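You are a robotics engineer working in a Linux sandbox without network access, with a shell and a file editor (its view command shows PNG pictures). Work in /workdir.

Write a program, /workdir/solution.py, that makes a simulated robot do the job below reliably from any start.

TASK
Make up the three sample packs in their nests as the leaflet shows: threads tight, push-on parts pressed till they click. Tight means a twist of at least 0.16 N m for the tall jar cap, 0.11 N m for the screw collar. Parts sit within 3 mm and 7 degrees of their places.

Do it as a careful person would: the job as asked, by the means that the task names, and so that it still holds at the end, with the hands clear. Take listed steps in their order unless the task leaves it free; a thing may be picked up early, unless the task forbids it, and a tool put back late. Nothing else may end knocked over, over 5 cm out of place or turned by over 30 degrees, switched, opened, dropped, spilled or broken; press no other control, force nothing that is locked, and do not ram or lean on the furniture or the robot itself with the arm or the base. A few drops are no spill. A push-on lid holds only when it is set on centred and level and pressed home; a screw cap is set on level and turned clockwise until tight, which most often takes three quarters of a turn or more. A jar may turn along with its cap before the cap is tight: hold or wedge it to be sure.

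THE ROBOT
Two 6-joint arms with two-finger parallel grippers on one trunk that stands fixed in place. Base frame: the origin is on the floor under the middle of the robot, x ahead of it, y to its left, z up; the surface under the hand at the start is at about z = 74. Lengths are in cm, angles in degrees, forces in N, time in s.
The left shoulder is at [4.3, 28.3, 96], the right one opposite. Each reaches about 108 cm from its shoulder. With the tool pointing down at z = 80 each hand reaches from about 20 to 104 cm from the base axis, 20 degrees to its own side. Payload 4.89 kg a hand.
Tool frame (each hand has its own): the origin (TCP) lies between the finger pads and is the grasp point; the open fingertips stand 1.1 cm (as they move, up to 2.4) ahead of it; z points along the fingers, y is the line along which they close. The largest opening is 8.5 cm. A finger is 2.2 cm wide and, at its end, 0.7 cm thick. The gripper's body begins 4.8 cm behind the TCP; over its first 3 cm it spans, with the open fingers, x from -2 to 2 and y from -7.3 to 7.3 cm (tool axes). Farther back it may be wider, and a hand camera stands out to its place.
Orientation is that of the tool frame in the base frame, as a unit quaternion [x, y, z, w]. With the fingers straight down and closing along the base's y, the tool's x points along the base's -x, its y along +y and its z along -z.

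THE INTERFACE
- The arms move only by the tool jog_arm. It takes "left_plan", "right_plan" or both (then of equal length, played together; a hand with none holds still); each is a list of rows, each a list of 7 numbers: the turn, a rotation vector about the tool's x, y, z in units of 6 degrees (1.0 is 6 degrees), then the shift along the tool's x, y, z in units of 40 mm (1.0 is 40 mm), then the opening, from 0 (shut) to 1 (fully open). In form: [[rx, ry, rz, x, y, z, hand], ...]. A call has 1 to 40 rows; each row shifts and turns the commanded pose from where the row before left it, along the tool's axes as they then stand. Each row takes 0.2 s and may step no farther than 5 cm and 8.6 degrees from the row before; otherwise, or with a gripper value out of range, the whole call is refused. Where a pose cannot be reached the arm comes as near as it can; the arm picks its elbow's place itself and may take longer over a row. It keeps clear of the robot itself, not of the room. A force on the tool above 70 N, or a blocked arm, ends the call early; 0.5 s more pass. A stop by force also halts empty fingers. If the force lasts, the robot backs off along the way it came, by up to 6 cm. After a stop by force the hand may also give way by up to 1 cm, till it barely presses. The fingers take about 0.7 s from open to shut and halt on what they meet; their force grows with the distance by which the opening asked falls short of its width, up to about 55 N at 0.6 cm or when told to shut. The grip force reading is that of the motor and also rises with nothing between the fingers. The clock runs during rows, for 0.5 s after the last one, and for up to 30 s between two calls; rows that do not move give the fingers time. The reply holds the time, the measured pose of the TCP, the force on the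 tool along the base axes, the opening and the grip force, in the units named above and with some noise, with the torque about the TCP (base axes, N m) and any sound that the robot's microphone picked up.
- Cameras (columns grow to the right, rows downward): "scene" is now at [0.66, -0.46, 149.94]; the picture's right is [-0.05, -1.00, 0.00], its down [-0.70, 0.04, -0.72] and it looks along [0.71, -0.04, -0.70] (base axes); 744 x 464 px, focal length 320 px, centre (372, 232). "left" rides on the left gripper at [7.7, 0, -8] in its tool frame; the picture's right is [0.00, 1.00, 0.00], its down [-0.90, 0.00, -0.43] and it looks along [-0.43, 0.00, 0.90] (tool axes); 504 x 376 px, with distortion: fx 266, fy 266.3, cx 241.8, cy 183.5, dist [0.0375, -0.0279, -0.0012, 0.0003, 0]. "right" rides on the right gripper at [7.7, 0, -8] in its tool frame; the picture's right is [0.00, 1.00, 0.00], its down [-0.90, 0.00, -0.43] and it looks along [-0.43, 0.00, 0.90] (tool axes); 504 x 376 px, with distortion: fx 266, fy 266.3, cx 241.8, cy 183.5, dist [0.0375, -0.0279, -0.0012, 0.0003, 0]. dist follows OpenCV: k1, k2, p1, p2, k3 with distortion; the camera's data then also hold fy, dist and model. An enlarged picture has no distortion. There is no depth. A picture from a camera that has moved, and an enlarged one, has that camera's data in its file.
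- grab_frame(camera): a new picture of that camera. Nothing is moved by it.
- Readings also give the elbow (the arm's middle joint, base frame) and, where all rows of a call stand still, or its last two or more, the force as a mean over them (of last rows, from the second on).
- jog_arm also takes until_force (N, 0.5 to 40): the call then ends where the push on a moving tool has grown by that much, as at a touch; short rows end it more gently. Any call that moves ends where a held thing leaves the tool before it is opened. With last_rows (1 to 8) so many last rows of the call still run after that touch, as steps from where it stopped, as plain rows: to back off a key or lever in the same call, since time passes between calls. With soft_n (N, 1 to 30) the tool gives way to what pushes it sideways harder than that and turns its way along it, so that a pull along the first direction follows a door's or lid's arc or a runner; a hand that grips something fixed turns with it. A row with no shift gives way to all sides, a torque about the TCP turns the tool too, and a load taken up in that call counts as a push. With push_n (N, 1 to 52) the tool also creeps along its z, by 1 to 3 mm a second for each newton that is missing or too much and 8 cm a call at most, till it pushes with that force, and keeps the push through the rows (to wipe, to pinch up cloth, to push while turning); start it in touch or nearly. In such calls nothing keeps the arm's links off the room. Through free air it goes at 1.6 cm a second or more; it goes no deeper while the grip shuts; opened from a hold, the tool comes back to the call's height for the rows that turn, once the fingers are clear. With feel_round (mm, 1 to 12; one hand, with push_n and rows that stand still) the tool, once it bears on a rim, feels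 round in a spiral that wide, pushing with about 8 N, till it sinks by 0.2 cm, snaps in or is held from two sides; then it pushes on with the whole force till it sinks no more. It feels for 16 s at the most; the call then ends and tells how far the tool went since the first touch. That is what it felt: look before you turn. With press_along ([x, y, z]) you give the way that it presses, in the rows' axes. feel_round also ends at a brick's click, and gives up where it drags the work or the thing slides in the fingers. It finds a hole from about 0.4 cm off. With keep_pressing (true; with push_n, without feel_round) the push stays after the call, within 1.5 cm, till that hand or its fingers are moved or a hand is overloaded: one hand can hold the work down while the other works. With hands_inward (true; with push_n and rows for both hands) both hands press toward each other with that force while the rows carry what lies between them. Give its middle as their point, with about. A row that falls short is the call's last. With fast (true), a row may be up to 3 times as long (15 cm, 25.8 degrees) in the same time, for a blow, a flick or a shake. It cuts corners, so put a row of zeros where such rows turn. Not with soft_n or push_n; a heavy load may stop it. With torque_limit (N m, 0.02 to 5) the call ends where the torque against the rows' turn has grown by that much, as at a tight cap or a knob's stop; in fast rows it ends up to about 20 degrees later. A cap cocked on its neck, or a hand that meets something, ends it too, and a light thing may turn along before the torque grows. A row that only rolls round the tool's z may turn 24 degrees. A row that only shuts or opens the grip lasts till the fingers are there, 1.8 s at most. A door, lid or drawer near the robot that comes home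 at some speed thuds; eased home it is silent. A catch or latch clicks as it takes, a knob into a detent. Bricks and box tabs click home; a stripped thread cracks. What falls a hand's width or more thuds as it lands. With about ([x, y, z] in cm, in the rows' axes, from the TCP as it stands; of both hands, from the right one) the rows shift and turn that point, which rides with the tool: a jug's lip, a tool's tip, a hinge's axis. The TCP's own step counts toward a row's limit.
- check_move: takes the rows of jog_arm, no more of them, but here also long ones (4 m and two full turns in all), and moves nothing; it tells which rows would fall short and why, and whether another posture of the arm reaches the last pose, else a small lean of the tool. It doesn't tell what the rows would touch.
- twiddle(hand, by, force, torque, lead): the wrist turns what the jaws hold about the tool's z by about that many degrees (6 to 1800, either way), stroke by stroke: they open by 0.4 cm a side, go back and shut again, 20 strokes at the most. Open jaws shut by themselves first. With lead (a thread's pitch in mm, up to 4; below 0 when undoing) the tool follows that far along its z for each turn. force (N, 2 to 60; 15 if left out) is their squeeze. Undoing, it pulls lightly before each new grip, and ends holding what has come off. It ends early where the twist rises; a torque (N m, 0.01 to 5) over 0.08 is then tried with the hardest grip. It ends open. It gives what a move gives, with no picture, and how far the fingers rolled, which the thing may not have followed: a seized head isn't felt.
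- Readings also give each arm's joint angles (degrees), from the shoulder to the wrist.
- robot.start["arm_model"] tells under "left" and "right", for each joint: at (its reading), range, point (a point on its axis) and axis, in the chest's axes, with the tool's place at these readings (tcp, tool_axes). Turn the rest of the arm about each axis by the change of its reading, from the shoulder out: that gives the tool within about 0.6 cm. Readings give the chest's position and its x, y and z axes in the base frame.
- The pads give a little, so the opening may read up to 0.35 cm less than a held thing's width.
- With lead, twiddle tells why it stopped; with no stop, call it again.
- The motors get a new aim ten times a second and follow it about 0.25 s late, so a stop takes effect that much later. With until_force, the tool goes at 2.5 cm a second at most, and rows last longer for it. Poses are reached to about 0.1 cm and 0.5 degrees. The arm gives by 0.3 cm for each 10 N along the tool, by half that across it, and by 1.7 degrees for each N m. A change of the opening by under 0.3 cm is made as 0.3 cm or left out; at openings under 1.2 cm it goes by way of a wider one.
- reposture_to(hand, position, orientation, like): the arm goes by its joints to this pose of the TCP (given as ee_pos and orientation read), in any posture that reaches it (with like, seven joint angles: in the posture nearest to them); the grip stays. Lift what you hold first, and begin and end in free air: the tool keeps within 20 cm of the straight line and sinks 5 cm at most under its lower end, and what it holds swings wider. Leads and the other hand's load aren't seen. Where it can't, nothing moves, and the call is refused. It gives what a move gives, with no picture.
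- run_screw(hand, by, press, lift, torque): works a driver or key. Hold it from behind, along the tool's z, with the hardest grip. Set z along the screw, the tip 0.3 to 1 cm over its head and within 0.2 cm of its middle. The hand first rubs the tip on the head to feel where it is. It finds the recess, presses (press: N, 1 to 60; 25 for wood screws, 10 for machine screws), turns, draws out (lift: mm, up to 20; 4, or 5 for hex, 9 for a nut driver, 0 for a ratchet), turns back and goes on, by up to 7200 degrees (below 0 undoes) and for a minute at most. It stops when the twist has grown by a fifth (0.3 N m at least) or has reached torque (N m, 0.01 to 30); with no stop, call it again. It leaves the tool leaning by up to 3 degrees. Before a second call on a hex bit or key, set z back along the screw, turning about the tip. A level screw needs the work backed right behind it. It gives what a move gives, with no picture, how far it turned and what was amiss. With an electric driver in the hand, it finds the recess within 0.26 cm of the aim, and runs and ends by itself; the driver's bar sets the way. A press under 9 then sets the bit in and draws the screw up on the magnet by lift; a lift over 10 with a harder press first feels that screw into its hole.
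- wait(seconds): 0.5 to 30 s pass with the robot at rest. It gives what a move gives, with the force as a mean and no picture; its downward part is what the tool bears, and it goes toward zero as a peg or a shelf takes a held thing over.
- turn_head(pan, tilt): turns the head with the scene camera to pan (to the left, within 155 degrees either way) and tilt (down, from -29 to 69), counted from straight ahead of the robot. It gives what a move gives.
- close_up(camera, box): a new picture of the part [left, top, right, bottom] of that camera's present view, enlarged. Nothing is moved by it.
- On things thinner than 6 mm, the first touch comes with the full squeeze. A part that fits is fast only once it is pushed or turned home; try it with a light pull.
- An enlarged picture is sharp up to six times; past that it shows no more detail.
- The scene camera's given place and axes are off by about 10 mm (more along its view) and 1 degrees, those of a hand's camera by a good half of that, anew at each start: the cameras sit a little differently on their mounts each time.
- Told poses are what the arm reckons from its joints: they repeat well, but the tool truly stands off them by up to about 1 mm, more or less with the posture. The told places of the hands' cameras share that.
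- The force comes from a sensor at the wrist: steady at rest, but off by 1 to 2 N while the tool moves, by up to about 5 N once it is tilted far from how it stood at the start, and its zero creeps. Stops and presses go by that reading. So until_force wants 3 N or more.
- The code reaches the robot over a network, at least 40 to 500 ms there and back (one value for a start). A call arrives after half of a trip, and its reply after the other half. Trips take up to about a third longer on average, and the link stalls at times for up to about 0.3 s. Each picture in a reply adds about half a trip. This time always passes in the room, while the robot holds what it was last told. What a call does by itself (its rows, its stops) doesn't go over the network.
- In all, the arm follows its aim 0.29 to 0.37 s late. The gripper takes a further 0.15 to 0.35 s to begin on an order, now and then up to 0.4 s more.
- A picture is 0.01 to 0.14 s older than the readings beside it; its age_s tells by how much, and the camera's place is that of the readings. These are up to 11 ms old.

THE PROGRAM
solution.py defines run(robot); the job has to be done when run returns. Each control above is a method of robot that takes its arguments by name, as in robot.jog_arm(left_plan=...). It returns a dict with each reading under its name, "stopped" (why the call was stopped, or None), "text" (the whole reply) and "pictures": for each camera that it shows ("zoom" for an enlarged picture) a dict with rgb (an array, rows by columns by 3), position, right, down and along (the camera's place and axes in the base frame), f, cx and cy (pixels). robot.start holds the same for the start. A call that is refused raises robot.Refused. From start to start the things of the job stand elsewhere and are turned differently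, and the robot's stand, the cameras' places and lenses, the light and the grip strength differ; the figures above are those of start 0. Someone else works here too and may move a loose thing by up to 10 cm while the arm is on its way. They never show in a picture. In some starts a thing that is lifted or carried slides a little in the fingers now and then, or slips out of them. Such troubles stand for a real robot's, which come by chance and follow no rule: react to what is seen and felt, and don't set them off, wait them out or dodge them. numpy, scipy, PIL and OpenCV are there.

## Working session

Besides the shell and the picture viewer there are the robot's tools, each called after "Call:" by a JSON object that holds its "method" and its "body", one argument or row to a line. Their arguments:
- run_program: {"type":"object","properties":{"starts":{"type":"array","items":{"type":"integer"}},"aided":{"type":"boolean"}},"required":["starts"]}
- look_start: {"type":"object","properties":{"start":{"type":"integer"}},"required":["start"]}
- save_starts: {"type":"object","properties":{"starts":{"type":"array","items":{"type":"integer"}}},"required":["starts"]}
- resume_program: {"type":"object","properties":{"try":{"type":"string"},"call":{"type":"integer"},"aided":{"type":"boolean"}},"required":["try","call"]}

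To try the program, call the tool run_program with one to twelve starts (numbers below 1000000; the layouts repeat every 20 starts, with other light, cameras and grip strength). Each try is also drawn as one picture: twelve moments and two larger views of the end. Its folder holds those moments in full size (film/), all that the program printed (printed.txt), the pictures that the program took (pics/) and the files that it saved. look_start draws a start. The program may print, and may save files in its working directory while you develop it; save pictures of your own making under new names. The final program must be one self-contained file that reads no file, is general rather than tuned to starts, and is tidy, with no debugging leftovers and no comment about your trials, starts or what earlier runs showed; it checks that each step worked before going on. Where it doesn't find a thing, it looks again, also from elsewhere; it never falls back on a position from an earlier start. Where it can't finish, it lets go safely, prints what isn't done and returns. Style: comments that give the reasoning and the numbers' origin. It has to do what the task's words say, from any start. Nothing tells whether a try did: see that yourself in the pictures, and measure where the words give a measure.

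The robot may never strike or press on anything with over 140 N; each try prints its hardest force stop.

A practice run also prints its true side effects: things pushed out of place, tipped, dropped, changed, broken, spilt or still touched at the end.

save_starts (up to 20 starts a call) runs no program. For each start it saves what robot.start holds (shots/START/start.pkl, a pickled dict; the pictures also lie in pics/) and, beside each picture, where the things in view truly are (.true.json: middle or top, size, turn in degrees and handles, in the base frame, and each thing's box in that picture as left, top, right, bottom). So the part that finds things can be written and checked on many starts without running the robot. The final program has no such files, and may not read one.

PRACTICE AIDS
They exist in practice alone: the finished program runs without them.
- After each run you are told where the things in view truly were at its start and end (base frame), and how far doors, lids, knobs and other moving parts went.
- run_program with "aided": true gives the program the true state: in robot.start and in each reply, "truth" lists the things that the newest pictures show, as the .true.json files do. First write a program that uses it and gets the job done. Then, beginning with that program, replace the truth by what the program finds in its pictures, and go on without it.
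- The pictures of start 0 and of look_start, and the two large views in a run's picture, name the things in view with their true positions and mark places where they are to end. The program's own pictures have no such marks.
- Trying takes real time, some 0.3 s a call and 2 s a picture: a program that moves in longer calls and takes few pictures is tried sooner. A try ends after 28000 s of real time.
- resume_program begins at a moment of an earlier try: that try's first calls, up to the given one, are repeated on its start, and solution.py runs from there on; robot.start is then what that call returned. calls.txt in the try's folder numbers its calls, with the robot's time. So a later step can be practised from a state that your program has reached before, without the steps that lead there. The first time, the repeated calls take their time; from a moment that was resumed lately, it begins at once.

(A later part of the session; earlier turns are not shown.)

```bash
cd /workdir && wc -l src/*.py && cat src/a_geom.py src/b_parts.py
```

```text
  226 src/a_geom.py
  223 src/b_parts.py
  282 src/c_view.py
  202 src/d_arm.py
  249 src/e_bench.py
  599 src/f_job.py
 1781 total
from dataclasses import dataclass
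from itertools import product

import cv2
import numpy as np
from scipy.optimize import least_squares
from scipy.spatial.transform import Rotation

cv2.setNumThreads(1)

# ---------------------------------------------------------------------------
# Poses: 4 x 4 matrices, centimetres and degrees
# ---------------------------------------------------------------------------


def pose(turn=np.eye(3), at=(0, 0, 0)):
    matrix = np.eye(4)
    matrix[:3, :3], matrix[:3, 3] = turn, at
    return matrix


def shift(x=0.0, y=0.0, z=0.0):
    return pose(at=(x, y, z))


def spin(x=0.0, y=0.0, z=0.0):
    return pose(Rotation.from_rotvec([x, y, z], degrees=True).as_matrix())


def nudge(six):
    """A small pose from three shifts and a rotation vector."""
    return shift(*six[:3]) @ spin(*six[3:])


def inverse(frame):
    return pose(frame[:3, :3].T, -frame[:3, :3].T @ frame[:3, 3])


def apply(frame, points):
    return np.asarray(points, float) @ frame[:3, :3].T + frame[:3, 3]


def rotvec(frame):
    return Rotation.from_matrix(frame[..., :3, :3]).as_rotvec(degrees=True)


def tilt(frame):
    return np.degrees(np.arccos(np.clip(frame[2, 2], -1, 1)))


def yaw(frame):
    """The turn about the vertical that is left once the tilt is taken out."""
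    return np.degrees(np.arctan2(frame[1, 0] - frame[0, 1], frame[0, 0] + frame[1, 1]))


def wrap(angle, period=360):
    return (angle + period / 2) % period - period / 2


def apart(one, other):
    return np.linalg.norm(one[:2, 3] - other[:2, 3])


# ---------------------------------------------------------------------------
# Shapes
# ---------------------------------------------------------------------------


class Solid:
    """A turned body, or with `corner` (a radius) a square one, about the z axis.

    The profile lists (radius, height) counter-clockwise; a third number chamfers that edge.
    """

    CELL = 0.02

    def __init__(self, profile, corner=None, place=np.eye(4)):
        points, creases = [], []
        for i, (r, z, *chamfer) in enumerate(profile):
            here = np.array([r, z], float)
            back, on = (np.array(profile[(i + k) % len(profile)][:2]) - here for k in (-1, 1))
            back, on = back / np.linalg.norm(back), on / np.linalg.norm(on)
            if chamfer:
                points += [here + chamfer[0] * back, here + chamfer[0] * on]
                creases += [False, False]
            else:
                points.append(here)
                creases.append(r > 0 and back[0] * on[1] - back[1] * on[0] < -0.7)
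        self.profile = np.array(points + points[:1])
        self.creases, self.place = np.array(creases), place
        radius, self.low = self.profile[:, 0].max(), self.profile[:, 1].min()
        self.flat = 0.0 if corner is None else radius - corner
        if corner is None:
            angles, feet = np.linspace(0, 360, 49), np.zeros((49, 2))
        else:
            side = [(0, u) for u in np.linspace(-1, 1, 8)[:-1]] + [(a, 1) for a in range(0, 90, 18)]
            ring = [(90 * k + a, apply(spin(z=90 * k), (1, u, 0))[:2]) for k in range(4) for a, u in side]
            angles, feet = (np.array(column) for column in zip(*ring, ring[0]))
        self.out = np.stack([np.cos(np.radians(angles)), np.sin(np.radians(angles))], 1)
        r, z = self.profile.T[:, :, None, None]
        across = feet * np.minimum(r, self.flat) + self.out * np.maximum(r - self.flat, 0)
        self.mesh = np.concatenate([across, z + 0 * across[..., :1]], 2)
        run = np.diff(self.profile, axis=0)
        dr, dz = (run / np.linalg.norm(run, axis=1, keepdims=True)).T[:, :, None, None]
        self.normals = np.concatenate([dz * self.out, -dr + 0 * self.out[:, :1]], 2)
        self.rings = apply(place, self.mesh)
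        cells = np.int32(np.round((self.profile - [0, self.low]) / self.CELL)) + [0, 2]
        section = cv2.fillPoly(np.zeros(cells.max(0)[::-1] + 3, np.uint8), [np.int32(cells)], 1)
        self.section = cv2.erode(section, np.ones((3, 3))) > 0

    def contains(self, points):
        points = apply(inverse(self.place), points)
        r = np.linalg.norm(np.maximum(abs(points[..., :2]) - self.flat, 0), axis=-1) + self.flat
        rows, columns = self.section.shape
        row = np.clip(((points[..., 2] - self.low) / self.CELL + 2.5).astype(int), 0, rows - 1)
        return self.section[row, np.minimum((r / self.CELL + 0.5).astype(int), columns - 1)]

    def edges(self, eye, faint):
        """Points and tangents of the lines that a camera at `eye` sees as edges.

        The `faint` ones, at chamfers, tell a part's ends apart but are too soft to measure by.
        """
        facing = ((apply(inverse(self.place), eye) - self.mesh[:-1]) * self.normals).sum(2)
        front, before = facing > 0, np.roll(facing > 0, 1, 0)
        convex = np.cross(np.roll(self.normals[:, 0], 1, 0), self.normals[:, 0])[:, 1:2] < 0
        real = self.profile[:-1, :1] > 0
        rims = ((front != before) | front & (faint | self.creases[:, None])) & convex & real
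        i, j = np.nonzero(rims[:, :-1])
        points, tangents = [self.mesh[i, j]], [np.c_[-self.out[j, 1], self.out[j, 0], 0 * j]]
        flanks = (front[:, :-1] != front[:, 1:]) & (self.normals[:, :1, 0] > 0.3) & real
        for i, j in zip(*np.nonzero(flanks)):
            share = facing[i, j] / (facing[i, j] - facing[i, j + 1])
            low, high = self.mesh[i:i + 2, j] * (1 - share) + self.mesh[i:i + 2, j + 1] * share
            length = np.linalg.norm(high - low)
            count = int(length / 0.2)
            points.append(low + (np.arange(count)[:, None] + 0.5) / max(count, 1) * (high - low))
            tangents.append(np.tile((high - low) / length, (count, 1)))
        return apply(self.place, np.vstack(points)), np.vstack(tangents) @ self.place[:3, :3].T


class Shape:
    """A rigid thing made of solids; its origin is the middle of its foot."""

    def __init__(self, *solids):
        self.solids = solids
        self.points = np.vstack([solid.rings[:, ::2].reshape(-1, 3) for solid in solids])
        bands = [band for solid in solids for band in zip(solid.rings[:-1, ::2], solid.rings[1:, ::2])]
        self.skin = np.vstack([ring for a, b in bands
                               for ring in np.linspace(a, b, int(np.linalg.norm(b[0] - a[0]) / 0.15) + 1, False)])
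        self.height = self.points[:, 2].max()
        self.middle = np.array([0, 0, self.height / 2])
        self.size = np.linalg.norm(self.points - self.middle, axis=1).max()
        grid = self.middle + self.size * (np.indices((41, 41, 41)).reshape(3, -1).T / 20 - 1)
        self.mass = grid[np.any([solid.contains(grid) for solid in solids], 0)].mean(0)

    def slices(self, frame):
        """Convex pieces whose union is the shape with its holes filled."""
        for solid in self.solids:
            rings = apply(frame, solid.rings)
            for i in np.nonzero(solid.normals[:, 0, 0] > 0.01)[0]:
                yield rings[i:i + 2].reshape(-1, 3)

    def edges(self, frame, eye, faint):
        local = apply(inverse(frame), eye)
        points, tangents = map(np.vstack, zip(*(solid.edges(local, faint) for solid in self.solids)))
        points, tangents = apply(frame, points), tangents @ frame[:3, :3].T
        seen = ~self.hides(frame, points, eye)
        return points[seen], tangents[seen]

    def hides(self, frame, points, eye):
        """Which points lie behind the shape: their rays are followed in steps of 1 mm."""
        points, eye = apply(inverse(frame), points), apply(inverse(frame), eye)
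        rays = (eye - points) / np.linalg.norm(eye - points, axis=1, keepdims=True)
        nearest = ((self.middle - points) * rays).sum(1)
        steps = np.maximum(nearest[:, None] + np.arange(-self.size, self.size, 0.1), 0.15)
        samples = points[:, None] + rays[:, None] * steps[..., None]
        return np.any([solid.contains(samples).any(1) for solid in self.solids], 0)


class Group:
    """Things that are measured as one, given by their poses on the bench."""

    def __init__(self, things, middle):
        self.things, self.middle = things, middle

    def edges(self, frame, eye, faint):
        found = []
        for thing in self.things:
            points, tangents = thing.shape.edges(frame @ thing.frame, eye, faint)
            hidden = [other.shape.hides(frame @ other.frame, points, eye)
                      for other in self.things if other is not thing]
            seen = ~np.any([np.zeros(len(points), bool)] + hidden, 0)
            found.append((points[seen], tangents[seen]))
        return tuple(map(np.vstack, zip(*found)))


# The sizes below were measured on the parts with the hand cameras and the jaws.
JAR = Shape(
    Solid([(0, 0), (2.6, 0, 0.15), (2.6, 3.67, 0.13), (0, 3.67)], corner=0.87),
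    Solid([(1.92, 3.0), (2.3, 3.0), (2.3, 4.7), (1.92, 4.7, 0.05)]))
POD = Shape(Solid([(0, 0), (1.9, 0, 0.2), (1.9, 4.2), (2.19, 4.2), (2.19, 4.4, 0.04),
                   (1.6, 4.4, 0.06), (1.6, 3.3), (0, 3.3)]))
DISC = Shape(Solid([(0, 0), (1.57, 0, 0.12), (1.57, 0.63), (2.15, 0.63), (2.15, 0.87),
                    (0.7, 0.87), (0.7, 2.0, 0.09), (0, 2.0)]))
CAP = Shape(Solid([(0, 2.8), (2.38, 2.8), (2.38, 0, 0.08), (2.74, 0, 0.05), (2.74, 3.12, 0.13), (0, 3.12)]))
BOTTLE = Shape(
    Solid([(0, 0), (1.9, 0, 0.17), (1.9, 6.4, 0.15), (0, 6.4)], corner=0.72),
    Solid([(0.8, 6.0), (1.17, 6.0), (1.17, 8.0, 0.09), (0.8, 8.0, 0.08)]))
PUMP_HEAD = [(0.65, 6.7), (0.65, 8.1, 0.08), (0.3, 8.1), (0.3, 9.0, 0.08), (0, 9.0)]
DIP_PUMP = Shape(Solid([(0, 0), (0.25, 0, 0.08), (0.25, 3.6), (0.77, 4.5), (0.77, 6.5), (1.11, 6.5),
                        (1.11, 6.7, 0.04), *PUMP_HEAD]))
COLLAR = Shape(Solid([(0.7, 1.6), (1.27, 1.6), (1.27, 0, 0.06), (1.55, 0, 0.05), (1.55, 1.9, 0.1), (0.7, 1.9)]))
SPOUT = Shape(
    Solid([(0, 1.0), (0.35, 1.0), (0.35, 0, 0.08), (0.93, 0, 0.04), (0.93, 2.0, 0.13), (0, 2.0)]),
    Solid([(0, 0.6), (0.32, 0.6), (0.32, 2.61, 0.07), (0, 2.61)], 0.12, shift(z=1.55) @ spin(y=-90)))
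BARREL = Shape(Solid([(0, 0), (1.7, 0, 0.1), (1.7, 7.8, 0.05), (1.4, 7.8, 0.05), (1.4, 0.4), (0, 0.4)]))
PISTON = Shape(Solid([(0, 0), (1.31, 0, 0.25), (1.31, 1.6, 0.12), (0, 1.6)]))
AIR_PUMP = Shape(Solid([(0, 0), (1.31, 0, 0.13), (1.31, 1.0), (1.69, 1.0), (1.69, 2.0), (1.37, 2.0),
                        (1.37, 2.9, 0.09), (0.34, 2.9), (0.34, 3.7, 0.09), (0, 3.7)]))
ACTUATOR = Shape(Solid([(0, 1.0), (0.35, 1.0), (0.35, 0, 0.08), (1.1, 0, 0.05), (1.1, 1.63, 0.15), (0, 1.63)]))
OVERCAP = Shape(Solid([(0, 2.9), (1.44, 2.9), (1.44, 0, 0.05), (1.73, 0), (1.73, 3.1, 0.12), (0, 3.1)]))
STAND = Shape(Solid([(0, 0), (2.7, 0), (2.7, 0.4, 0.05), (1.25, 0.4), (1.25, 6.0), (1.1, 6.0), (1.1, 7.2),
                     (0, 7.2)]))
# The pump hangs in its stand with its foot 0.7 cm up; its head adds to the stand's outline.
HUNG = shift(z=0.7)
FULL_STAND = Shape(*STAND.solids, Solid([(0, 6.7), *PUMP_HEAD], place=HUNG))


class Fixture(Shape):
    """Three blocks on a plate, along y; x points away from the robot."""

    PITCH, TOP, FLOOR = 8.6, 3.0, 1.4

    def __init__(self):
        block = [(0, 0), (3.7, 0), (3.7, self.TOP, 0.1), (0, self.TOP)]
        plate = [(0, 0), (4.3, 0), (4.3, 0.8), (0, 0.8)]
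        super().__init__(*[Solid(block, 1.05, shift(y=k * self.PITCH)) for k in (1, 0, -1)],
                         *[Solid(plate, 0.1, shift(y=y)) for y in (10.2, 3.4, -3.4, -10.2)])
        # White on white, only the feet of the chamfers round blocks and pockets show well.
        points, tangents = [], []
        for k, pocket in zip((1, 0, -1), ((2.64, 0.0), (1.93, 0.0), (1.735, None))):
            for (half, corner), z in (((3.7, 1.05), self.TOP - 0.1), (pocket, self.TOP - 0.15)):
                ring = Solid([(0, 0), (half, 0), (half, z), (0, z)], corner)
                off_corner = np.linalg.norm(ring.rings[2, :, :2], axis=1) < 1.38 * half
                points.append(ring.rings[2, off_corner] + [0, k * self.PITCH, 0])
                tangents.append(np.cross([0, 0, 1], ring.normals[1, off_corner]))
        self.lines = np.vstack(points), np.vstack(tangents)

    def edges(self, frame, eye, faint):
        return apply(frame, self.lines[0]), self.lines[1] @ frame[:3, :3].T


class Board(Shape):
    """The leaflet: 42 cm wide, its top 26.5 cm up and 18.6 cm back. The origin is on its lower edge."""

    def __init__(self):
        self.rungs = np.array([[(18.6 * t, y, 26.5 * t) for y in (-21, 21)] for t in np.linspace(0, 1, 20)])
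        self.height, self.middle, self.size = 26.5, self.rungs.mean((0, 1)), 26.5

    def slices(self, frame):
        for i in range(len(self.rungs) - 1):
            strip = self.rungs[i:i + 2].reshape(-1, 3)
            yield apply(frame, np.vstack([strip, strip * [1, 1, 0]]))


# Colours as log(red / green), log(blue / green) and log(brightness), each less the mat's, which
# takes out light and colour cast. Lit faces, shaded faces and glare have an entry each.
COLOURS = {
    "mat": [(0, 0, 0), (0.01, 0, -0.5)],
    "white": [(0.25, 0.105, 0.5), (0.21, 0.13, -0.2)],
    "paper": [(0.28, 0.05, 0.45), (0.26, 0.04, -0.1)],
    "pink": [(0.52, 0.11, 0.1), (0.75, 0.11, -0.8)],
    "gold": [(0.38, -0.42, 0.2), (0.14, -0.5, -0.4), (0.32, -0.17, 0.9)],
    "brown": [(0.65, -0.25, -0.7), (0.8, -0.45, -0.2), (0.5, -0.12, -0.9)],
    "teal": [(-0.45, 0.02, 0)],
    "sky": [(-0.01, 0.22, -0.1)],
    "blue": [(-0.02, 0.42, 0)],
    "navy": [(-0.25, 0.7, -0.2), (0, 0.62, 0.2)],
    "black": [(0.1, 0.12, -1.25)],
}
PALE = ("white", "paper")
PLAIN_MAT = np.array([-0.30, -0.08, 4.75])  # in plain light; white lies twice as far off as any cast moves it
TABLE = 74.0


@dataclass(eq=False)
class Thing:
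    """Something on the bench, and what is known of it."""

    name: str
    shape: Shape
    colours: tuple            # what it mostly shows
    extras: tuple = ()        # what it shows in places: label, glare, shade
    period: int = 0           # degrees of turn after which its outline repeats; 0 if it is round
    frame: np.ndarray = None  # its pose, as last seen
    upset: bool = False       # it fell or was knocked, and may no longer be upright

    def lying(self, turn):
        """Turned this way, and lowered until it touches z = 0, with its middle over the origin."""
        drop = -apply(turn, self.shape.points - self.shape.middle)[:, 2].min()
        return shift(z=drop) @ turn @ shift(*-self.shape.middle)

    def rests(self):
        """The poses in which it may stand or lie on the mat, over the bench's origin."""
        # It comes to rest at the tilts where its mass is lowest. A spout can also tip
        # onto its nose, and on its side it rolls by 14 degrees until the nose touches.
        turns = [(np.eye(4), self.period)]
        for side in (14, 166, 90) if self.period == 360 else (0,):
            tilted = [spin(x=angle) @ spin(z=side) for angle in range(0, 183, 2) if self.upset]
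            drops = [apply(self.lying(turn), self.shape.mass)[2] for turn in tilted]
            turns += [(turn, 360 if tilt(turn) < 179 else self.period)
                      for turn, before, drop, after in zip(tilted[1:], drops, drops[1:], drops[2:])
                      if before >= drop < after]
        return [shift(z=TABLE) @ spin(z=angle) @ self.lying(turn)
                for turn, period in turns for angle in range(0, period or 1, 15)]


@dataclass
class Grip:
    """The tool's pose in a part's frame, the width that it holds, and how it leaves the part at the next place."""

    tool: np.ndarray
    width: float
    cost: float
    lie: np.ndarray


@dataclass(eq=False)
class Part(Thing):
    """A part of a pack. Its label or spout is on its -x side, so that it fits with the fixture's yaw."""

    nest: int = 0             # 1, 0 or -1: the fixture's left, middle or right pocket
    seat: float = 0.0         # height of its foot over the pocket's floor, once fitted
    entry: float = 0.0        # how far above that its foot passes the rim that takes it
    width: float = 0.0        # across the place where it is held
    bite: float = 0.0         # height of the fingertips over its foot
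    short: float = 0.0        # how far above its seat it is when the hand meets resistance
    clicks: bool = False
    twist: float = 0.0        # N m that make its thread tight
    label: tuple = ()         # lower edge, upper edge and half width of its label
    front_known: bool = False
    home: bool = False        # the hand felt it click or go tight
    fitted: bool = False

    def grip(self, turn, back=0.0):
        """The tool's pose in the part's frame for the grip from above, its fingertips `back` cm higher."""
        return spin(z=turn) @ shift(z=self.bite + back) @ DOWN @ shift(z=-tip(self.width))

    def seating_grips(self):
        """The grips that can take the part straight to its seat."""
        if tilt(self.frame) > 15:
            # The dip pump cannot stand on its tube, and it needs no push: any grip on its head will seat it.
            return self.leaning_grips(lambda hand: np.eye(4), rim=self.entry) if self.shape is DIP_PUMP else []
        # A spout is held across its nose; a container may be held higher up.
        turns = {0: range(0, 360, 15), 90: range(0, 360, 90), 360: (0, 15, 165, 180, 195, 345)}[self.period]
        return [Grip(self.grip(turn, back), self.width, 2 * back, np.eye(4))
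                for turn in turns for back in ((0, 0.8) if self.label else (0,))]

    def righting_grips(self):
        """The grips that stand the part on the mat, or bring it a step nearer to standing."""
        def on_its_side(hand):
            turns = [spin(*angle * hand[:3, 1]) for angle in (80, -80)]
            return self.lying(max(turns, key=lambda turn: tilt(turn @ hand)))

        if self.shape is SPOUT and abs(self.frame[2, 1]) > 0.7:
            # On its side it is taken by its ends and let go on its nose, from where it tips towards its foot.
            return self.leaning_grips(lambda hand: self.lying(spin(y=-80)))
        if tilt(self.frame) > 100:
            return self.leaning_grips(on_its_side)
        return [] if self.shape is DIP_PUMP else self.leaning_grips(lambda hand: np.eye(4))

    def shifting_grips(self):
        """The grips that lay it elsewhere as it lies now, with its top towards the robot."""
        heading = np.degrees(np.arctan2(self.frame[1, 2], self.frame[0, 2]))
        return self.leaning_grips(lambda hand: self.lying(spin(z=180 - heading) @ pose(self.frame[:3, :3])))

    def leaning_grips(self, lie_for, rim=0.0):
        """Grips from all sides. `lie_for` tells how each leaves the part; its lowest `rim` cm have to stay free."""
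        grips, turns = [], range(0, 360, 90 if self.period == 90 else 15)
        across = [spin(z=turn) @ spin(y=lean) for turn in turns for lean in range(5, 360, 10)]
        by_the_ends = [spin(z=turn) @ spin(x=side) for turn in range(0, 360, 10) for side in (90, -90)]
        for hand in across + by_the_ends:
            frames = [self.frame, shift(z=TABLE - rim) @ lie_for(hand)]
            # The pads have to stand upright, and a hand that leans by more than 55 degrees meets the bench.
            if all(abs((frame @ hand)[2, 1]) < 0.2 and tilt(frame @ hand) > 123 for frame in frames):
                found = self.firmest_grip(shift(*self.shape.middle) @ hand, frames)
                grips += [Grip(*found, lie_for(hand))] if found else []
        return grips

    def firmest_grip(self, hand, frames):
        """Slides a hand along its x and z to the best grip that is clear of the mat with the part at these poses.

        Returns the tool's pose, the width between the pads and a cost; None if there is no such grip.
        """
        x, y, z = apply(inverse(hand), self.shape.skin).T
        tips = np.mgrid[x.min() - 0.6:x.max() + 0.7:0.2, :1, z.min() + 0.3:z.min() + 4:0.2].reshape(3, -1).T
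        corners = mirrored([(1.1, self.width / 2 + 1, 0)])
        for frame in frames:
            tips = tips[apply(frame @ hand, tips[:, None] + corners)[..., 2].min(1) > TABLE + 0.2]
        # The pads are 2.2 cm wide and 4 cm long. They stop on the widest place within 0.15 cm of them.
        beside, up = abs(x - tips[:, :1]), tips[:, 2:] - z
        half = (abs(y) * (beside < 1.25) * (up > -0.15)).max(1, keepdims=True)
        bearing = (beside < 1.05) * np.clip(up, 0, 0.8)
        firm = np.minimum(*[(bearing * (side * y > half - 0.03)).sum(1) for side in (1, -1)])
        # Seven points of the skin make a line of 1 cm, on which a part does not swing.
        costs = 3 * np.maximum(1 - firm / 5.6, 0) + np.linalg.norm(apply(hand, tips) - self.shape.mass, axis=1) / 5
        costs[(firm < 0.5) | (half[:, 0] < 0.6) | (half[:, 0] > OPEN / 2 - 0.3)] = np.inf
        if not np.isfinite(costs).any():
            return None
        best = costs.argmin()
        width = 2 * half[best, 0]
        return hand @ shift(*tips[best]) @ shift(z=-tip(width)), width, costs[best]


def leaflet_parts():
    """The parts in the order of the leaflet's steps 2 to 6."""
    return [
        Part("square jar", JAR, ("pink",), ("brown", "black"), 90,
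             nest=1, seat=0.0, entry=1.6, width=5.2, bite=2.2, label=(1.9, 3.1, 1.3)),
        Part("square bottle", BOTTLE, ("brown",), PALE + ("black", "pink", "gold"), 90,
             nest=0, seat=0.0, entry=1.6, width=3.8, bite=4.5, label=(3.1, 5.3, 1.1)),
        Part("airless barrel", BARREL, ("sky",), PALE + ("blue",),
             nest=-1, seat=0.0, entry=1.6, width=3.4, bite=5.0, label=(4.4, 6.2, 1.55)),

        # The pod and the piston are let go as the fingertips meet the rim, and slide down alone.
        Part("refill pod", POD, ("teal",), PALE,
             nest=1, seat=0.6, entry=4.1, width=4.38, bite=3.4, short=0.7),
        Part("dip tube pump", DIP_PUMP, PALE,
             nest=0, seat=1.5, entry=6.5, width=1.3, bite=6.95),
        Part("follower piston", PISTON, ("navy",), ("blue",),
             nest=-1, seat=0.4, entry=7.4, width=2.64, bite=0.7, short=6.7),

        Part("sealing disc", DISC, PALE,
             nest=1, seat=4.35, entry=0.65, width=1.38, bite=1.08),
        Part("screw collar", COLLAR, ("gold",), PALE + ("brown", "black"),
             nest=0, seat=6.66, entry=3.85, width=3.1, bite=0.55, short=0.6, twist=0.11),
        Part("airless pump", AIR_PUMP, PALE, ("sky", "black"),
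             nest=-1, seat=6.8, entry=1.0, width=3.4, bite=1.2, short=0.14, clicks=True),

        Part("tall jar cap", CAP, ("gold",), PALE + ("brown",),
             nest=1, seat=3.7, entry=2.65, width=5.5, bite=0.8, short=0.5, twist=0.16),
        Part("spout head", SPOUT, ("black",), (), 360,
             nest=0, seat=9.6, entry=0.9, width=1.9, bite=0.45, short=0.7, clicks=True),
        Part("airless actuator", ACTUATOR, PALE,
             nest=-1, seat=9.7, entry=0.8, width=2.2, bite=0.35, short=0.65, clicks=True),

        Part("blue overcap", OVERCAP, ("blue",), ("sky", "navy"),
             nest=-1, seat=8.8, entry=2.5, width=3.46, bite=0.8, short=0.13, clicks=True),
    ]
```

```bash
cd /workdir && cat src/c_view.py src/d_arm.py
```

```text
# ---------------------------------------------------------------------------
# Pictures
# ---------------------------------------------------------------------------


def paint(image, corners, value):
    """Fills the convex hull of some pixel positions."""
    corners = np.int32(np.round(np.clip(corners, -9000, 9000) * 4))
    cv2.fillConvexPoly(image, cv2.convexHull(corners), value, shift=2)


def grow(mask, pixels):
    size = 2 * max(int(round(pixels)), 1) + 1
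    return cv2.dilate(mask, cv2.getStructuringElement(cv2.MORPH_ELLIPSE, (size, size)))


class View:
    """A picture without distortion, the pose of its camera, and where it tells nothing."""

    def __init__(self, picture, frame, mat=PLAIN_MAT):
        self.frame, self.focal, self.mat = frame, picture["f"], mat
        self.centre = np.array([picture["cx"], picture["cy"]]) - 0.5
        self.rgb = cv2.GaussianBlur(picture["rgb"].astype(np.float32), (0, 0), 1.0)
        # The root evens out the grain between bright and dark.
        self.tones = np.sqrt(self.rgb + 8)
        self.blind = np.zeros(self.rgb.shape[:2], np.uint8)
        self.names = self.name_colours()

    @property
    def eye(self):
        return self.frame[:3, 3]

    def name_colours(self):
        red, green, blue = np.log(self.rgb + 6).transpose(2, 0, 1)
        colour = np.dstack([red - green, blue - green, (red + green + blue) / 3])
        # The mat is the cluster nearest to its colour so far, if it fills a tenth of the picture.
        some = colour[::4, ::4].reshape(-1, 3)
        for radius in (0.14, 0.10, 0.06):
            near = (np.linalg.norm(some[:, :2] - self.mat[:2], axis=1) < radius) & (some[:, 2] > 3.9)
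            if near.mean() > 0.1:
                self.mat = np.median(some[near], axis=0)
        # Shading changes brightness far more than hue, so brightness counts a quarter.
        weight = np.float32([1, 1, 0.25])
        colour = (colour - np.float32(self.mat)) * weight
        kinds, samples = zip(*[(k, c) for k, name in enumerate(COLOURS) for c in COLOURS[name]])
        samples = np.float32(samples) * weight
        return np.uint8(kinds)[(colour @ samples.T - (samples ** 2).sum(1) / 2).argmax(2)]

    def showing(self, colours):
        return np.array([name in colours for name in COLOURS])[self.names] & (self.blind == 0)

    def shows(self, part, frame):
        """Whether a part's own colour is where its top would be; a rim under it can lend it edges."""
        top = part.shape.points[part.shape.points[:, 2] > part.shape.height - 0.2] * [0.93, 0.93, 1]
        return self.pick(self.showing(part.colours), self.project(apply(frame, top))).mean() > 0.25

    def project(self, points, frame=None):
        local = apply(inverse(self.frame if frame is None else frame), points)
        return self.focal * local[..., :2] / np.maximum(local[..., 2:], 0.5) + self.centre

    def scale(self, point):
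        """Pixels per centimetre at a point."""
        return self.focal / max((point - self.eye) @ self.frame[:3, 2], 0.5)

    def on_level(self, pixel, z):
        ray = self.frame[:3, :3] @ [*(pixel - self.centre) / self.focal, 1]
        return self.eye + ray * (z - self.eye[2]) / min(ray[2], -1e-3)

    def pick(self, image, pixels, outside=0):
        column, row = np.moveaxis(np.int32(np.round(np.clip(pixels, -1, 9000))), -1, 0)
        rows, columns = image.shape
        inside = (row >= 0) & (row < rows) & (column >= 0) & (column < columns)
        return np.where(inside, image[row * inside, column * inside], outside)

    def sees(self, points):
        return self.pick(self.blind, self.project(points), 1) == 0

    def tone(self, pixels):
        return cv2.remap(self.tones, np.float32(pixels), None, cv2.INTER_CUBIC,
                         borderMode=cv2.BORDER_REPLICATE)

    def outline(self, pieces, margin):
        """The pixels that some convex pieces cover, with a margin in centimetres."""
        mask, scales = np.zeros_like(self.blind), []
        for piece in pieces:
            paint(mask, self.project(piece), 1)
            scales.append(self.scale(piece.mean(0)))
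        return grow(mask, min(margin * min(scales), 25))

    def match(self, thing, frame, reach):
        """Slides the thing's silhouette by up to `reach` cm to where its colours fill it and no more.

        Returns the pose there and a score: 1 for a perfect match, 0 for none.
        """
        middle = apply(frame, thing.shape.middle)
        scale, pixel = self.scale(middle), self.project(middle)
        outline = [self.project(piece) for piece in thing.shape.slices(frame)]
        rim, reach = max(0.35 * scale, 2), int(reach * scale) + 2
        low = np.int32(np.vstack(outline).min(0) - rim - 2)
        size = np.int32(np.vstack(outline).max(0) + rim + 3) - low
        if size.max() > 1500:
            return frame, 0.0
        inside = np.zeros(size[::-1], np.uint8)
        for piece in outline:
            paint(inside, piece - low, 1)
        ring = grow(inside, rim) - inside
        move = np.float32([[1, 0, reach - low[0]], [0, 1, reach - low[1]]])
        names = cv2.warpAffine(np.where(self.blind, np.uint8(len(COLOURS)), self.names), move,
                               size + 2 * reach, flags=cv2.INTER_NEAREST, borderValue=len(COLOURS))
        score = 0
        # What is hidden counts a little both ways, so a half-hidden thing is a poor match.
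        for mask, own, extra, hidden in ((inside, 1, 0.7, 0.3), (ring, -1, -0.3, -0.2)):
            worth = [own if c in thing.colours else extra * (c in thing.extras) for c in COLOURS]
            score = score + cv2.matchTemplate(np.float32(worth + [hidden])[names],
                                              np.float32(mask / mask.sum()), cv2.TM_CCORR)
        _, best, _, where = cv2.minMaxLoc(score)
        return shift(*self.on_level(pixel + where - reach, middle[2]) - middle) @ frame, best

    def candidates(self, thing, rests):
        """The best pose of a thing, out of those it may rest in, on each patch of its colour."""
        shape, found = thing.shape, []
        patches = cv2.morphologyEx(np.uint8(self.showing(thing.colours)), cv2.MORPH_OPEN, np.ones((3, 3)))
        _, _, stats, middles = cv2.connectedComponentsWithStats(patches)
        for (_, _, width, height, area), pixel in zip(stats[1:], middles[1:]):
            spot = self.on_level(pixel, TABLE + shape.height / 2)
            scale = self.scale(spot)
            if not (25 < spot[0] < 130 and abs(spot[1]) < 80 and 0.2 < area / (shape.size * scale) ** 2 < 40):
                continue
            reach = min(max(width, height) / scale / 2, 15) + shape.size / 2
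            tries = []
            for rest in rests:
                x, y, _ = spot - apply(rest, shape.middle)
                tries.append(self.match(thing, shift(x, y) @ rest, reach))
            frame, score = max(tries, key=lambda entry: entry[1])
            if score > 0.25:
                found.append(self.match(thing, frame, 0.5))
        return found

    def across(self, camera, points, tangents):
        """Pixels of edge points and the unit normals to their edges."""
        pixels = self.project(points, camera)
        along = self.project(points + 0.01 * tangents, camera) - pixels
        return pixels, along[:, ::-1] * [1, -1] / (np.linalg.norm(along, axis=1, keepdims=True) + 1e-9)

    def nearest_edges(self, pixels, normals, reach):
        """The way along each normal to the likeliest edge within `reach` pixels, and how clear it is."""
        steps = np.arange(-reach - 1.5, reach + 1.51, 0.5)
        line = self.tone(pixels[:, None] + steps[:, None] * normals[:, None])
        change = np.linalg.norm(line[:, 4:] - line[:, :-4], axis=2)
        before, here, after, steps = change[:, :-2], change[:, 1:-1], change[:, 2:], steps[3:-3]
        # A strong edge should not win outright over a clear one that is nearer.
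        worth = np.minimum(here, 1.2 + 0.2 * here) * (here >= before) * (here > after)
        best = np.arange(len(pixels)), (worth * np.exp(-0.5 * (steps / reach) ** 2)).argmax(1)
        bend = np.minimum(before[best] - 2 * here[best] + after[best], -1e-6)
        way = steps[best[1]] + np.clip(0.25 * (before[best] - after[best]) / bend, -0.5, 0.5)
        return way, np.clip(worth[best], 0, 1) * (worth[best] > 0.25)

    def support(self, points, tangents):
        """For each edge point, from 0 to 1, how clear an edge the picture has within a pixel of it."""
        pixels, normals = self.across(self.frame, points, tangents)
        line = self.tone(pixels[:, None] + np.arange(-2, 2.1, 0.5)[:, None] * normals[:, None])
        change = np.linalg.norm(line[:, 4:] - line[:, :-4], axis=2).max(1)
        return change ** 2 / (change ** 2 + 0.25)

    def edges_of(self, shape, frame, behind, faint=False):
        """A shape's edge points and their tangents, less those that the hand or the things `behind` hide."""
        points, tangents = shape.edges(frame, self.eye, faint)
        seen = self.sees(points)
        for thing in behind:
            seen &= ~thing.shape.hides(thing.frame, points, self.eye)
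        return points[seen], tangents[seen]

    def side_points(self, part, azimuths, offsets, heights):
        """Points on a part's flank by height and place, and how squarely the camera faces each."""
        local = [[apply(spin(z=a), (-part.width / 2, y, z)) for a, y in zip(azimuths, offsets)] for z in heights]
        points = apply(part.frame, local)
        normals = np.array([part.frame[:3, :3] @ apply(spin(z=a), (-1, 0, 0)) for a in azimuths])
        rays = (self.eye - points) / np.linalg.norm(self.eye - points, axis=2, keepdims=True)
        return points, (rays * normals).sum(2) * self.sees(points)

    def label(self, part):
        """By how much a container's label is turned from its frame's front; None if it does not show."""
        if not part.period:
            return self.label_on_round(part)
        return next((face for face in (0, 90, 180, 270) if self.label_on_face(part, face)), None)

    def label_on_face(self, part, azimuth):
        low, high, half = part.label
        offsets = np.linspace(-half, half, 40)
        points, facing = self.side_points(part, [azimuth] * 40, offsets, np.linspace(low, high, 40))
        if facing.min() < 0.25:
            return False
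        if "paper" in part.extras:
            return self.pick(self.showing(PALE), self.project(points)).mean() > 0.5
        # The jar has only dark print. Its lines dip 9 % below the face's shading, a blank face 0.5 %.
        rows = self.tone(self.project(points)).mean((1, 2))
        smooth = np.polyval(np.polyfit(np.arange(40), rows, 2), np.arange(40))
        return np.ptp(rows / smooth) > 0.04

    def label_on_round(self, part):
        low, high, half = part.label
        azimuths, half = np.arange(360), round(np.degrees(2 * half / part.width))
        points, facing = self.side_points(part, azimuths, 0 * azimuths, np.linspace(low + 0.2, high - 0.2, 24))
        weight = np.clip(5 * facing.min(0) - 0.6, 0, 1)
        red, _, blue = 2 * np.log(np.median(self.tone(self.project(points)), axis=0)).T
        # Against the mat, the paper's red exceeds its blue by about 0.2; the barrel's falls short by 0.2.
        warmth = np.clip(red - blue - self.mat[0] + self.mat[1], -0.2, 0.2)
        inside = (abs(wrap(azimuths[:, None] - azimuths)) < half) @ (weight * (warmth - 0.04))
        rise = (np.roll(warmth, -3) - np.roll(warmth, 3)) * weight
        edges = np.roll(rise, half) - np.roll(rise, -half)
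        middle = (inside + 15 * edges).argmax()
        # Glare makes streaks of a few degrees; some 15 degrees of paper are the label.
        return wrap(middle) if inside[middle] > 1.5 else None


def fit_edges(sights, values, spread, reaches):
    """Robust least squares that lays model edges on picture edges.

    Each sight is a view, edge points, their tangents and the camera's pose as a function of the
    values. `spread` ties the values to zero. Returns the values and the share of points matched.
    """
    # Edge points next to each other err alike, so each counts as if good to 1.5 pixels only.
    tie = np.diag((1.5 / np.asarray(spread)) ** 2)
    for reach in reaches:
        slopes, ways, weights = [], [], []
        for view, points, tangents, camera in sights:
            if len(points) < 15:
                return values, 0.0
            pixels, normals = view.across(camera(values), points, tangents)
            way, weight = view.nearest_edges(pixels, normals, reach)
            slopes.append([((view.project(points, camera(values + step)) - pixels) * normals).sum(1) / 1e-4
                           for step in 1e-4 * np.eye(len(values))])
            ways.append(way)
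            weights.append(weight)
        slopes, ways, weights = np.hstack(slopes), np.hstack(ways), np.hstack(weights)
        change = np.zeros(len(values))
        for slack in (0.6, 0.6, 0.3, 0.3, 0.3):
            trust = weights / (1 + ((ways - change @ slopes) / (0.4 + slack * reach)) ** 2) ** 2
            change = np.linalg.solve((slopes * trust) @ slopes.T + tie, slopes @ (trust * ways) - tie @ values)
        values = values + change
    return values, np.mean((weights > 0) & (abs(ways - change @ slopes) < 0.4 + 0.4 * reach))


def measure(views, shape, frame, spread, axes=np.eye(4), behind=(), tries=500):
    """Fits a shape's edges to some views, starting from `frame`.

    `spread` tells how far off that may be, as shifts along and turns about `axes`;
    `behind` lists things that may hide some of it.
    Returns the pose and the share of the edge points that the pictures bear out.
    """
    spread, middle = np.maximum(spread, 1e-3), apply(frame, shape.middle)
    pivot, scale = pose(axes[:3, :3], middle), views[0].scale(middle)

    def moved(six):
        return pivot @ nudge(six) @ inverse(pivot)

    def sight(view, six):
        points, tangents = view.edges_of(shape, moved(six) @ frame, behind)
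        back = inverse(moved(six))
        return view, apply(back, points), tangents @ back[:3, :3].T, lambda values: inverse(moved(values)) @ view.frame

    six = np.zeros(6)
    sights = [sight(view, six) for view in views]
    if min(len(points) for _, points, _, _ in sights) < 15:
        return frame, 0.0
    # Trial poses first, so that the fit does not settle on a neighbouring edge.
    scatter = np.random.default_rng(0).standard_normal((tries, 6)) * np.linspace(0, 1.5, tries)[:, None] ** 0.5
    for share, reach in ((1.0, 0.10), (0.35, 0.05)):
        trials = six + share * scatter * spread
        turns = Rotation.from_rotvec(trials[:, 3:], degrees=True).as_matrix().transpose(0, 2, 1)
        worth = -0.004 * ((trials / spread) ** 2).sum(1)
        for view, points, tangents, _ in sights:
            pixels = view.project(apply(pivot, apply(inverse(pivot), points) @ turns + trials[:, None, :3]))
            step = view.across(view.frame, points, tangents)[1] * max(reach * scale, 1.5)
            change = np.linalg.norm(view.tone(pixels + step) - view.tone(pixels - step), axis=2)
            worth += (change / (change + 1)).mean(1) / len(views)
        six = trials[worth.argmax()]
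    for reach in (0.09, 0.05):
        six, share = fit_edges([sight(view, six) for view in views], six, spread, [max(reach * scale, 2.0)] * 2)
    return moved(six) @ frame, share


# ---------------------------------------------------------------------------
# Arms and hands
# ---------------------------------------------------------------------------

DOWN = spin(y=180)  # fingers down, closing along y, the hand's camera on the robot's side
OPEN = 8.5


class Trouble(Exception):
    """A step did not work as it should; it can be tried again after a new look."""


def tip(gap):
    """How far the fingertips stand ahead of the TCP: they swing on links 5.75 cm long."""
    return np.sqrt(5.75 ** 2 - (3.7 - (8.53 - gap) / 2) ** 2) - 3.3


def finger_line(gap):
    """One finger from the pad's tip round its back to the palm, as (half thickness, y, z)."""
    y, z = gap / 2, tip(gap)
    return np.array([(1.1, y, z), (1.1, y + 0.7, z), (1.1, y + 1.35, z - 0.6), (1.15, y + 1.35, z - 4.0),
                     (1.4, y + 3.1, z - 4.6), (1.8, 6.2 + 0.1 * gap, -6.4 - 0.3 * gap), (2.0, 0.0, -8.2)])


def mirrored(points, sides=(1, -1)):
    return np.vstack([np.asarray(points) * [x, y, 1] for x in (1, -1) for y in sides])


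def hand_pieces(gap):
    """The convex pieces of the hand that its own camera sees."""
    line, heel = finger_line(gap), (1.2, gap / 2, tip(gap) - 4.2)
    return [mirrored([*piece, heel], [side]) for piece in (line[:4], line[3:]) for side in (1, -1)] + [
        mirrored([(1.5, 2.0, -4.8), (2.0, 4.2, -8.2)])]


def hand_points(gap):
    """Points on the hand's outside, close enough that no part fits between them."""
    line = finger_line(gap)
    fingers = np.vstack([np.linspace(a, b, count) for a, b, count in zip(line, line[1:], (2, 2, 5, 3, 7))])
    body = [apply(spin(z=a), (3.8, 0, z)) for a in range(0, 360, 30) for z in (-10, -14, -18)]
    # The camera is a 2.4 cm cube on a bracket and may sit 1 cm off; a plug block stands opposite.
    camera = [(x, y, z) for x, z in ((5, -10), (6, -8.5), (7.5, -7.3), (9, -7.3), (10.3, -10), (-3.5, -8.2),
                                     (-5.5, -8.2), (-5.5, -12)) for y in (-1.5, 0, 1.5)]
    return np.vstack([mirrored(fingers), mirrored(fingers * [0, 1, 1])[:2 * len(fingers)],
                      mirrored([(1.5, 0, -4.8), (1.5, 2, -4.8)]), body, camera])


def camera_frame(picture):
    axes = np.column_stack([picture["right"], picture["down"], picture["along"]])
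    return pose(Rotation.from_matrix(axes).as_matrix(), picture["position"])


def enlarge(robot, camera, lens, frame, points):
    """An enlarged picture that takes in these points, as far as the camera's field allows."""
    local = apply(inverse(frame), points)
    pixels = lens["f"] * local[:, :2] / np.maximum(local[:, 2:], 1) + [lens["cx"], lens["cy"]]
    full = np.array(lens["rgb"].shape[1::-1])
    # Past six times an enlargement shows no more.
    size = full * np.clip((np.ptp(pixels, axis=0) / full).max(), 1 / 6, 1)
    corner = np.clip((pixels.min(0) + pixels.max(0) - size) / 2, 0, full - size)
    box = [int(round(value)) for value in (*corner, *corner + size)]
    return robot.close_up(camera=camera, box=box)["pictures"]["zoom"]


class Arm:
    """One arm with its hand and camera. `readings` is shared by both and holds the latest reply."""

    TURNING = [0, 1, 3, 4, 5, 6]  # the third of the seven told joints is a dummy

    def __init__(self, robot, readings, side):
        self.robot, self.readings, self.side = robot, readings, side
        self.sign = 1 if side == "left" else -1
        model = robot.start["arm_model"][side]
        chest = pose(np.transpose(robot.start["chest axes"]), robot.start["chest position"])
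        self.home, self.home_frame = np.array(model["at"])[self.TURNING], self.frame
        self.hinges = apply(chest, model["point"])[self.TURNING]
        self.axes = np.array(model["axis"])[self.TURNING] @ chest[:3, :3].T
        # Near their ends joints leave no room to correct; a straight elbow also moves in jerks.
        self.limits = np.array(model["range"])[self.TURNING] + [8, -8]
        self.lens = robot.start["pictures"][side]
        self.mount = inverse(self.frame) @ camera_frame(self.lens)
        self.mat = PLAIN_MAT
        self.opening = OPEN
        self.clicked = False
        self.load = None  # the part in the hand
        self.hold = None  # its pose in the tool's frame
        self.width = 0.0  # the gap that the fingers shut to on it

    def read(self, name):
        return np.array(self.readings[f"{self.side}_{name}"])

    @property
    def frame(self):
        return pose(Rotation.from_quat(self.read("orientation")).as_matrix(), self.read("ee_pos"))

    @property
    def joints(self):
        return self.read("joint angles")[self.TURNING]

    def forward(self, joints):
        """Tool poses, joint positions and joint axes for rows of joint angles."""
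        moved, hinges, axes = np.tile(np.eye(4), (len(joints), 1, 1)), [], []
        for hinge, axis, angles in zip(self.hinges, self.axes, (joints - self.home).T):
            hinges.append(moved[:, :3, :3] @ hinge + moved[:, :3, 3])
            axes.append(moved[:, :3, :3] @ axis)
            turn = np.tile(np.eye(4), (len(joints), 1, 1))
            turn[:, :3, :3] = Rotation.from_rotvec(np.outer(angles, axis), degrees=True).as_matrix()
            moved = moved @ shift(*hinge) @ turn @ shift(*-hinge)
        return moved @ self.home_frame, np.stack(hinges, 1), np.stack(axes, 1)

    def solve(self, frames):
        """Joint angles for tool poses, in the posture that the arm began in, and which are in reach."""
        frames = np.asarray(frames)
        joints = np.tile(self.home, (len(frames), 1))
        # The last joint starts out where it would stand for a tool that points straight down.
        joints[:, 5] += self.axes[5, 2] * np.array([yaw(f @ inverse(self.home_frame)) for f in frames])
        for _ in range(16):
            reached, hinges, axes = self.forward(joints)
            miss = frames[:, :3, 3] - reached[:, :3, 3]
            # A turn of one radian weighs like 25 cm, the length of the hand.
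            miss = np.c_[miss, 25 * np.radians(rotvec(frames @ np.linalg.inv(reached)))]
            slopes = np.concatenate([np.cross(axes, reached[:, None, :3, 3] - hinges), 25 * axes], 2)
            step = np.linalg.solve(slopes @ slopes.transpose(0, 2, 1) + np.eye(6), slopes @ miss[..., None])
            step = np.degrees(step[..., 0])
            joints += step / np.maximum(abs(step).max(1, keepdims=True) / 25, 1)
            joints[:, 2] = np.maximum(joints[:, 2], 5)
        joints[:, 5] = wrap(joints[:, 5])
        within = ((joints > self.limits[:, 0]) & (joints < self.limits[:, 1])).all(1)
        return joints, within & (np.linalg.norm(miss, axis=1) < 0.05)

    def outside(self, frames, joints, points):
        """These points of the hand, and the undersides of the wrist's housings, at each pose."""
        hand = points @ frames[:, :3, :3].transpose(0, 2, 1) + frames[:, None, :3, 3]
        housing = np.array([(0, 0, -6.5)] + [apply(spin(z=a), (7, 0, -3)) for a in range(0, 360, 60)])
        wrist = self.forward(joints)[1][:, 3:, None] + housing
        return np.concatenate([hand, wrist.reshape(len(frames), -1, 3)], 1)

    def jog(self, rows, **options):
        plan = [[*map(float, row), float(self.opening / OPEN)] for row in rows]
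        self.readings.update(self.robot.jog_arm(**{f"{self.side}_plan": plan}, **options))
        self.clicked |= any(sound in self.readings["text"] for sound in ("snap", "click"))
        if self.load and self.read("finger_gap") < self.width - 0.4:
            raise Trouble(f"the {self.load.name} has slipped")
        return self.readings["stopped"]

    def rest(self, rows, **options):
        return self.jog([[0] * 6] * rows, **options)

    def jaws(self, opening):
        self.opening = min(opening, OPEN)
        self.rest(1)

    def follow(self, frames, step=4.8, **options):
        """Straight lines through the poses; a pose given twice makes a row of rest.

        Returns why the arm was stopped, or None.
        """
        while frames:
            track = [self.frame]
            for goal in frames:
                here = track[-1]
                turn, way = rotvec(inverse(here) @ goal), goal[:3, 3] - here[:3, 3]
                count = int(max(np.linalg.norm(way) / step, np.linalg.norm(turn) / 8.4)) + 1
                track += [shift(*way * k / count) @ here @ spin(*turn * k / count) for k in range(1, count + 1)]
            moves = [inverse(a) @ b for a, b in zip(track, track[1:41])]
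            stopped = self.jog([[*rotvec(move) / 6, *move[:3, 3] / 4] for move in moves], **options)
            if stopped:
                return stopped
            frames = track[41:]
        return None

    def miss(self, goal):
        """How far the fingers are from a pose; a degree counts as the 0.1 cm it makes over their length."""
        error = inverse(goal) @ self.frame
        return max(np.linalg.norm(error[:3, 3]), 0.1 * np.linalg.norm(rotvec(error)))

    def move(self, frames, step=4.8):
        """Goes through the poses and comes to rest at the last."""
        stopped = self.follow([*frames, frames[-1], frames[-1]], step)
        if self.miss(frames[-1]) > 0.6:
            if stopped:
                self.follow([shift(z=3) @ self.frame], step=1.0)
            raise Trouble(f"the {self.side} arm did not get where it should")

    def trim(self, goal):
        """A move ends within some 0.1 cm; a second small one halves that."""
        for _ in range(3):
            if self.miss(goal) > 0.06:
                self.follow([goal, goal], step=1.0)

    def look(self, points, margin):
        """A view of these points and `margin` cm round them."""
        camera = self.frame @ self.mount
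        around = margin * np.array([camera[:3, 0], -camera[:3, 0], camera[:3, 1], -camera[:3, 1]])
        points = (np.reshape(points, (-1, 1, 3)) + around).reshape(-1, 3)
        view = View(enlarge(self.robot, self.side, self.lens, camera, points), camera, self.mat)
        self.mat = view.mat
        pieces = hand_pieces(float(self.read("finger_gap")))
        view.blind |= view.outline([apply(self.frame, piece) for piece in pieces], 0.2)
        return view
```

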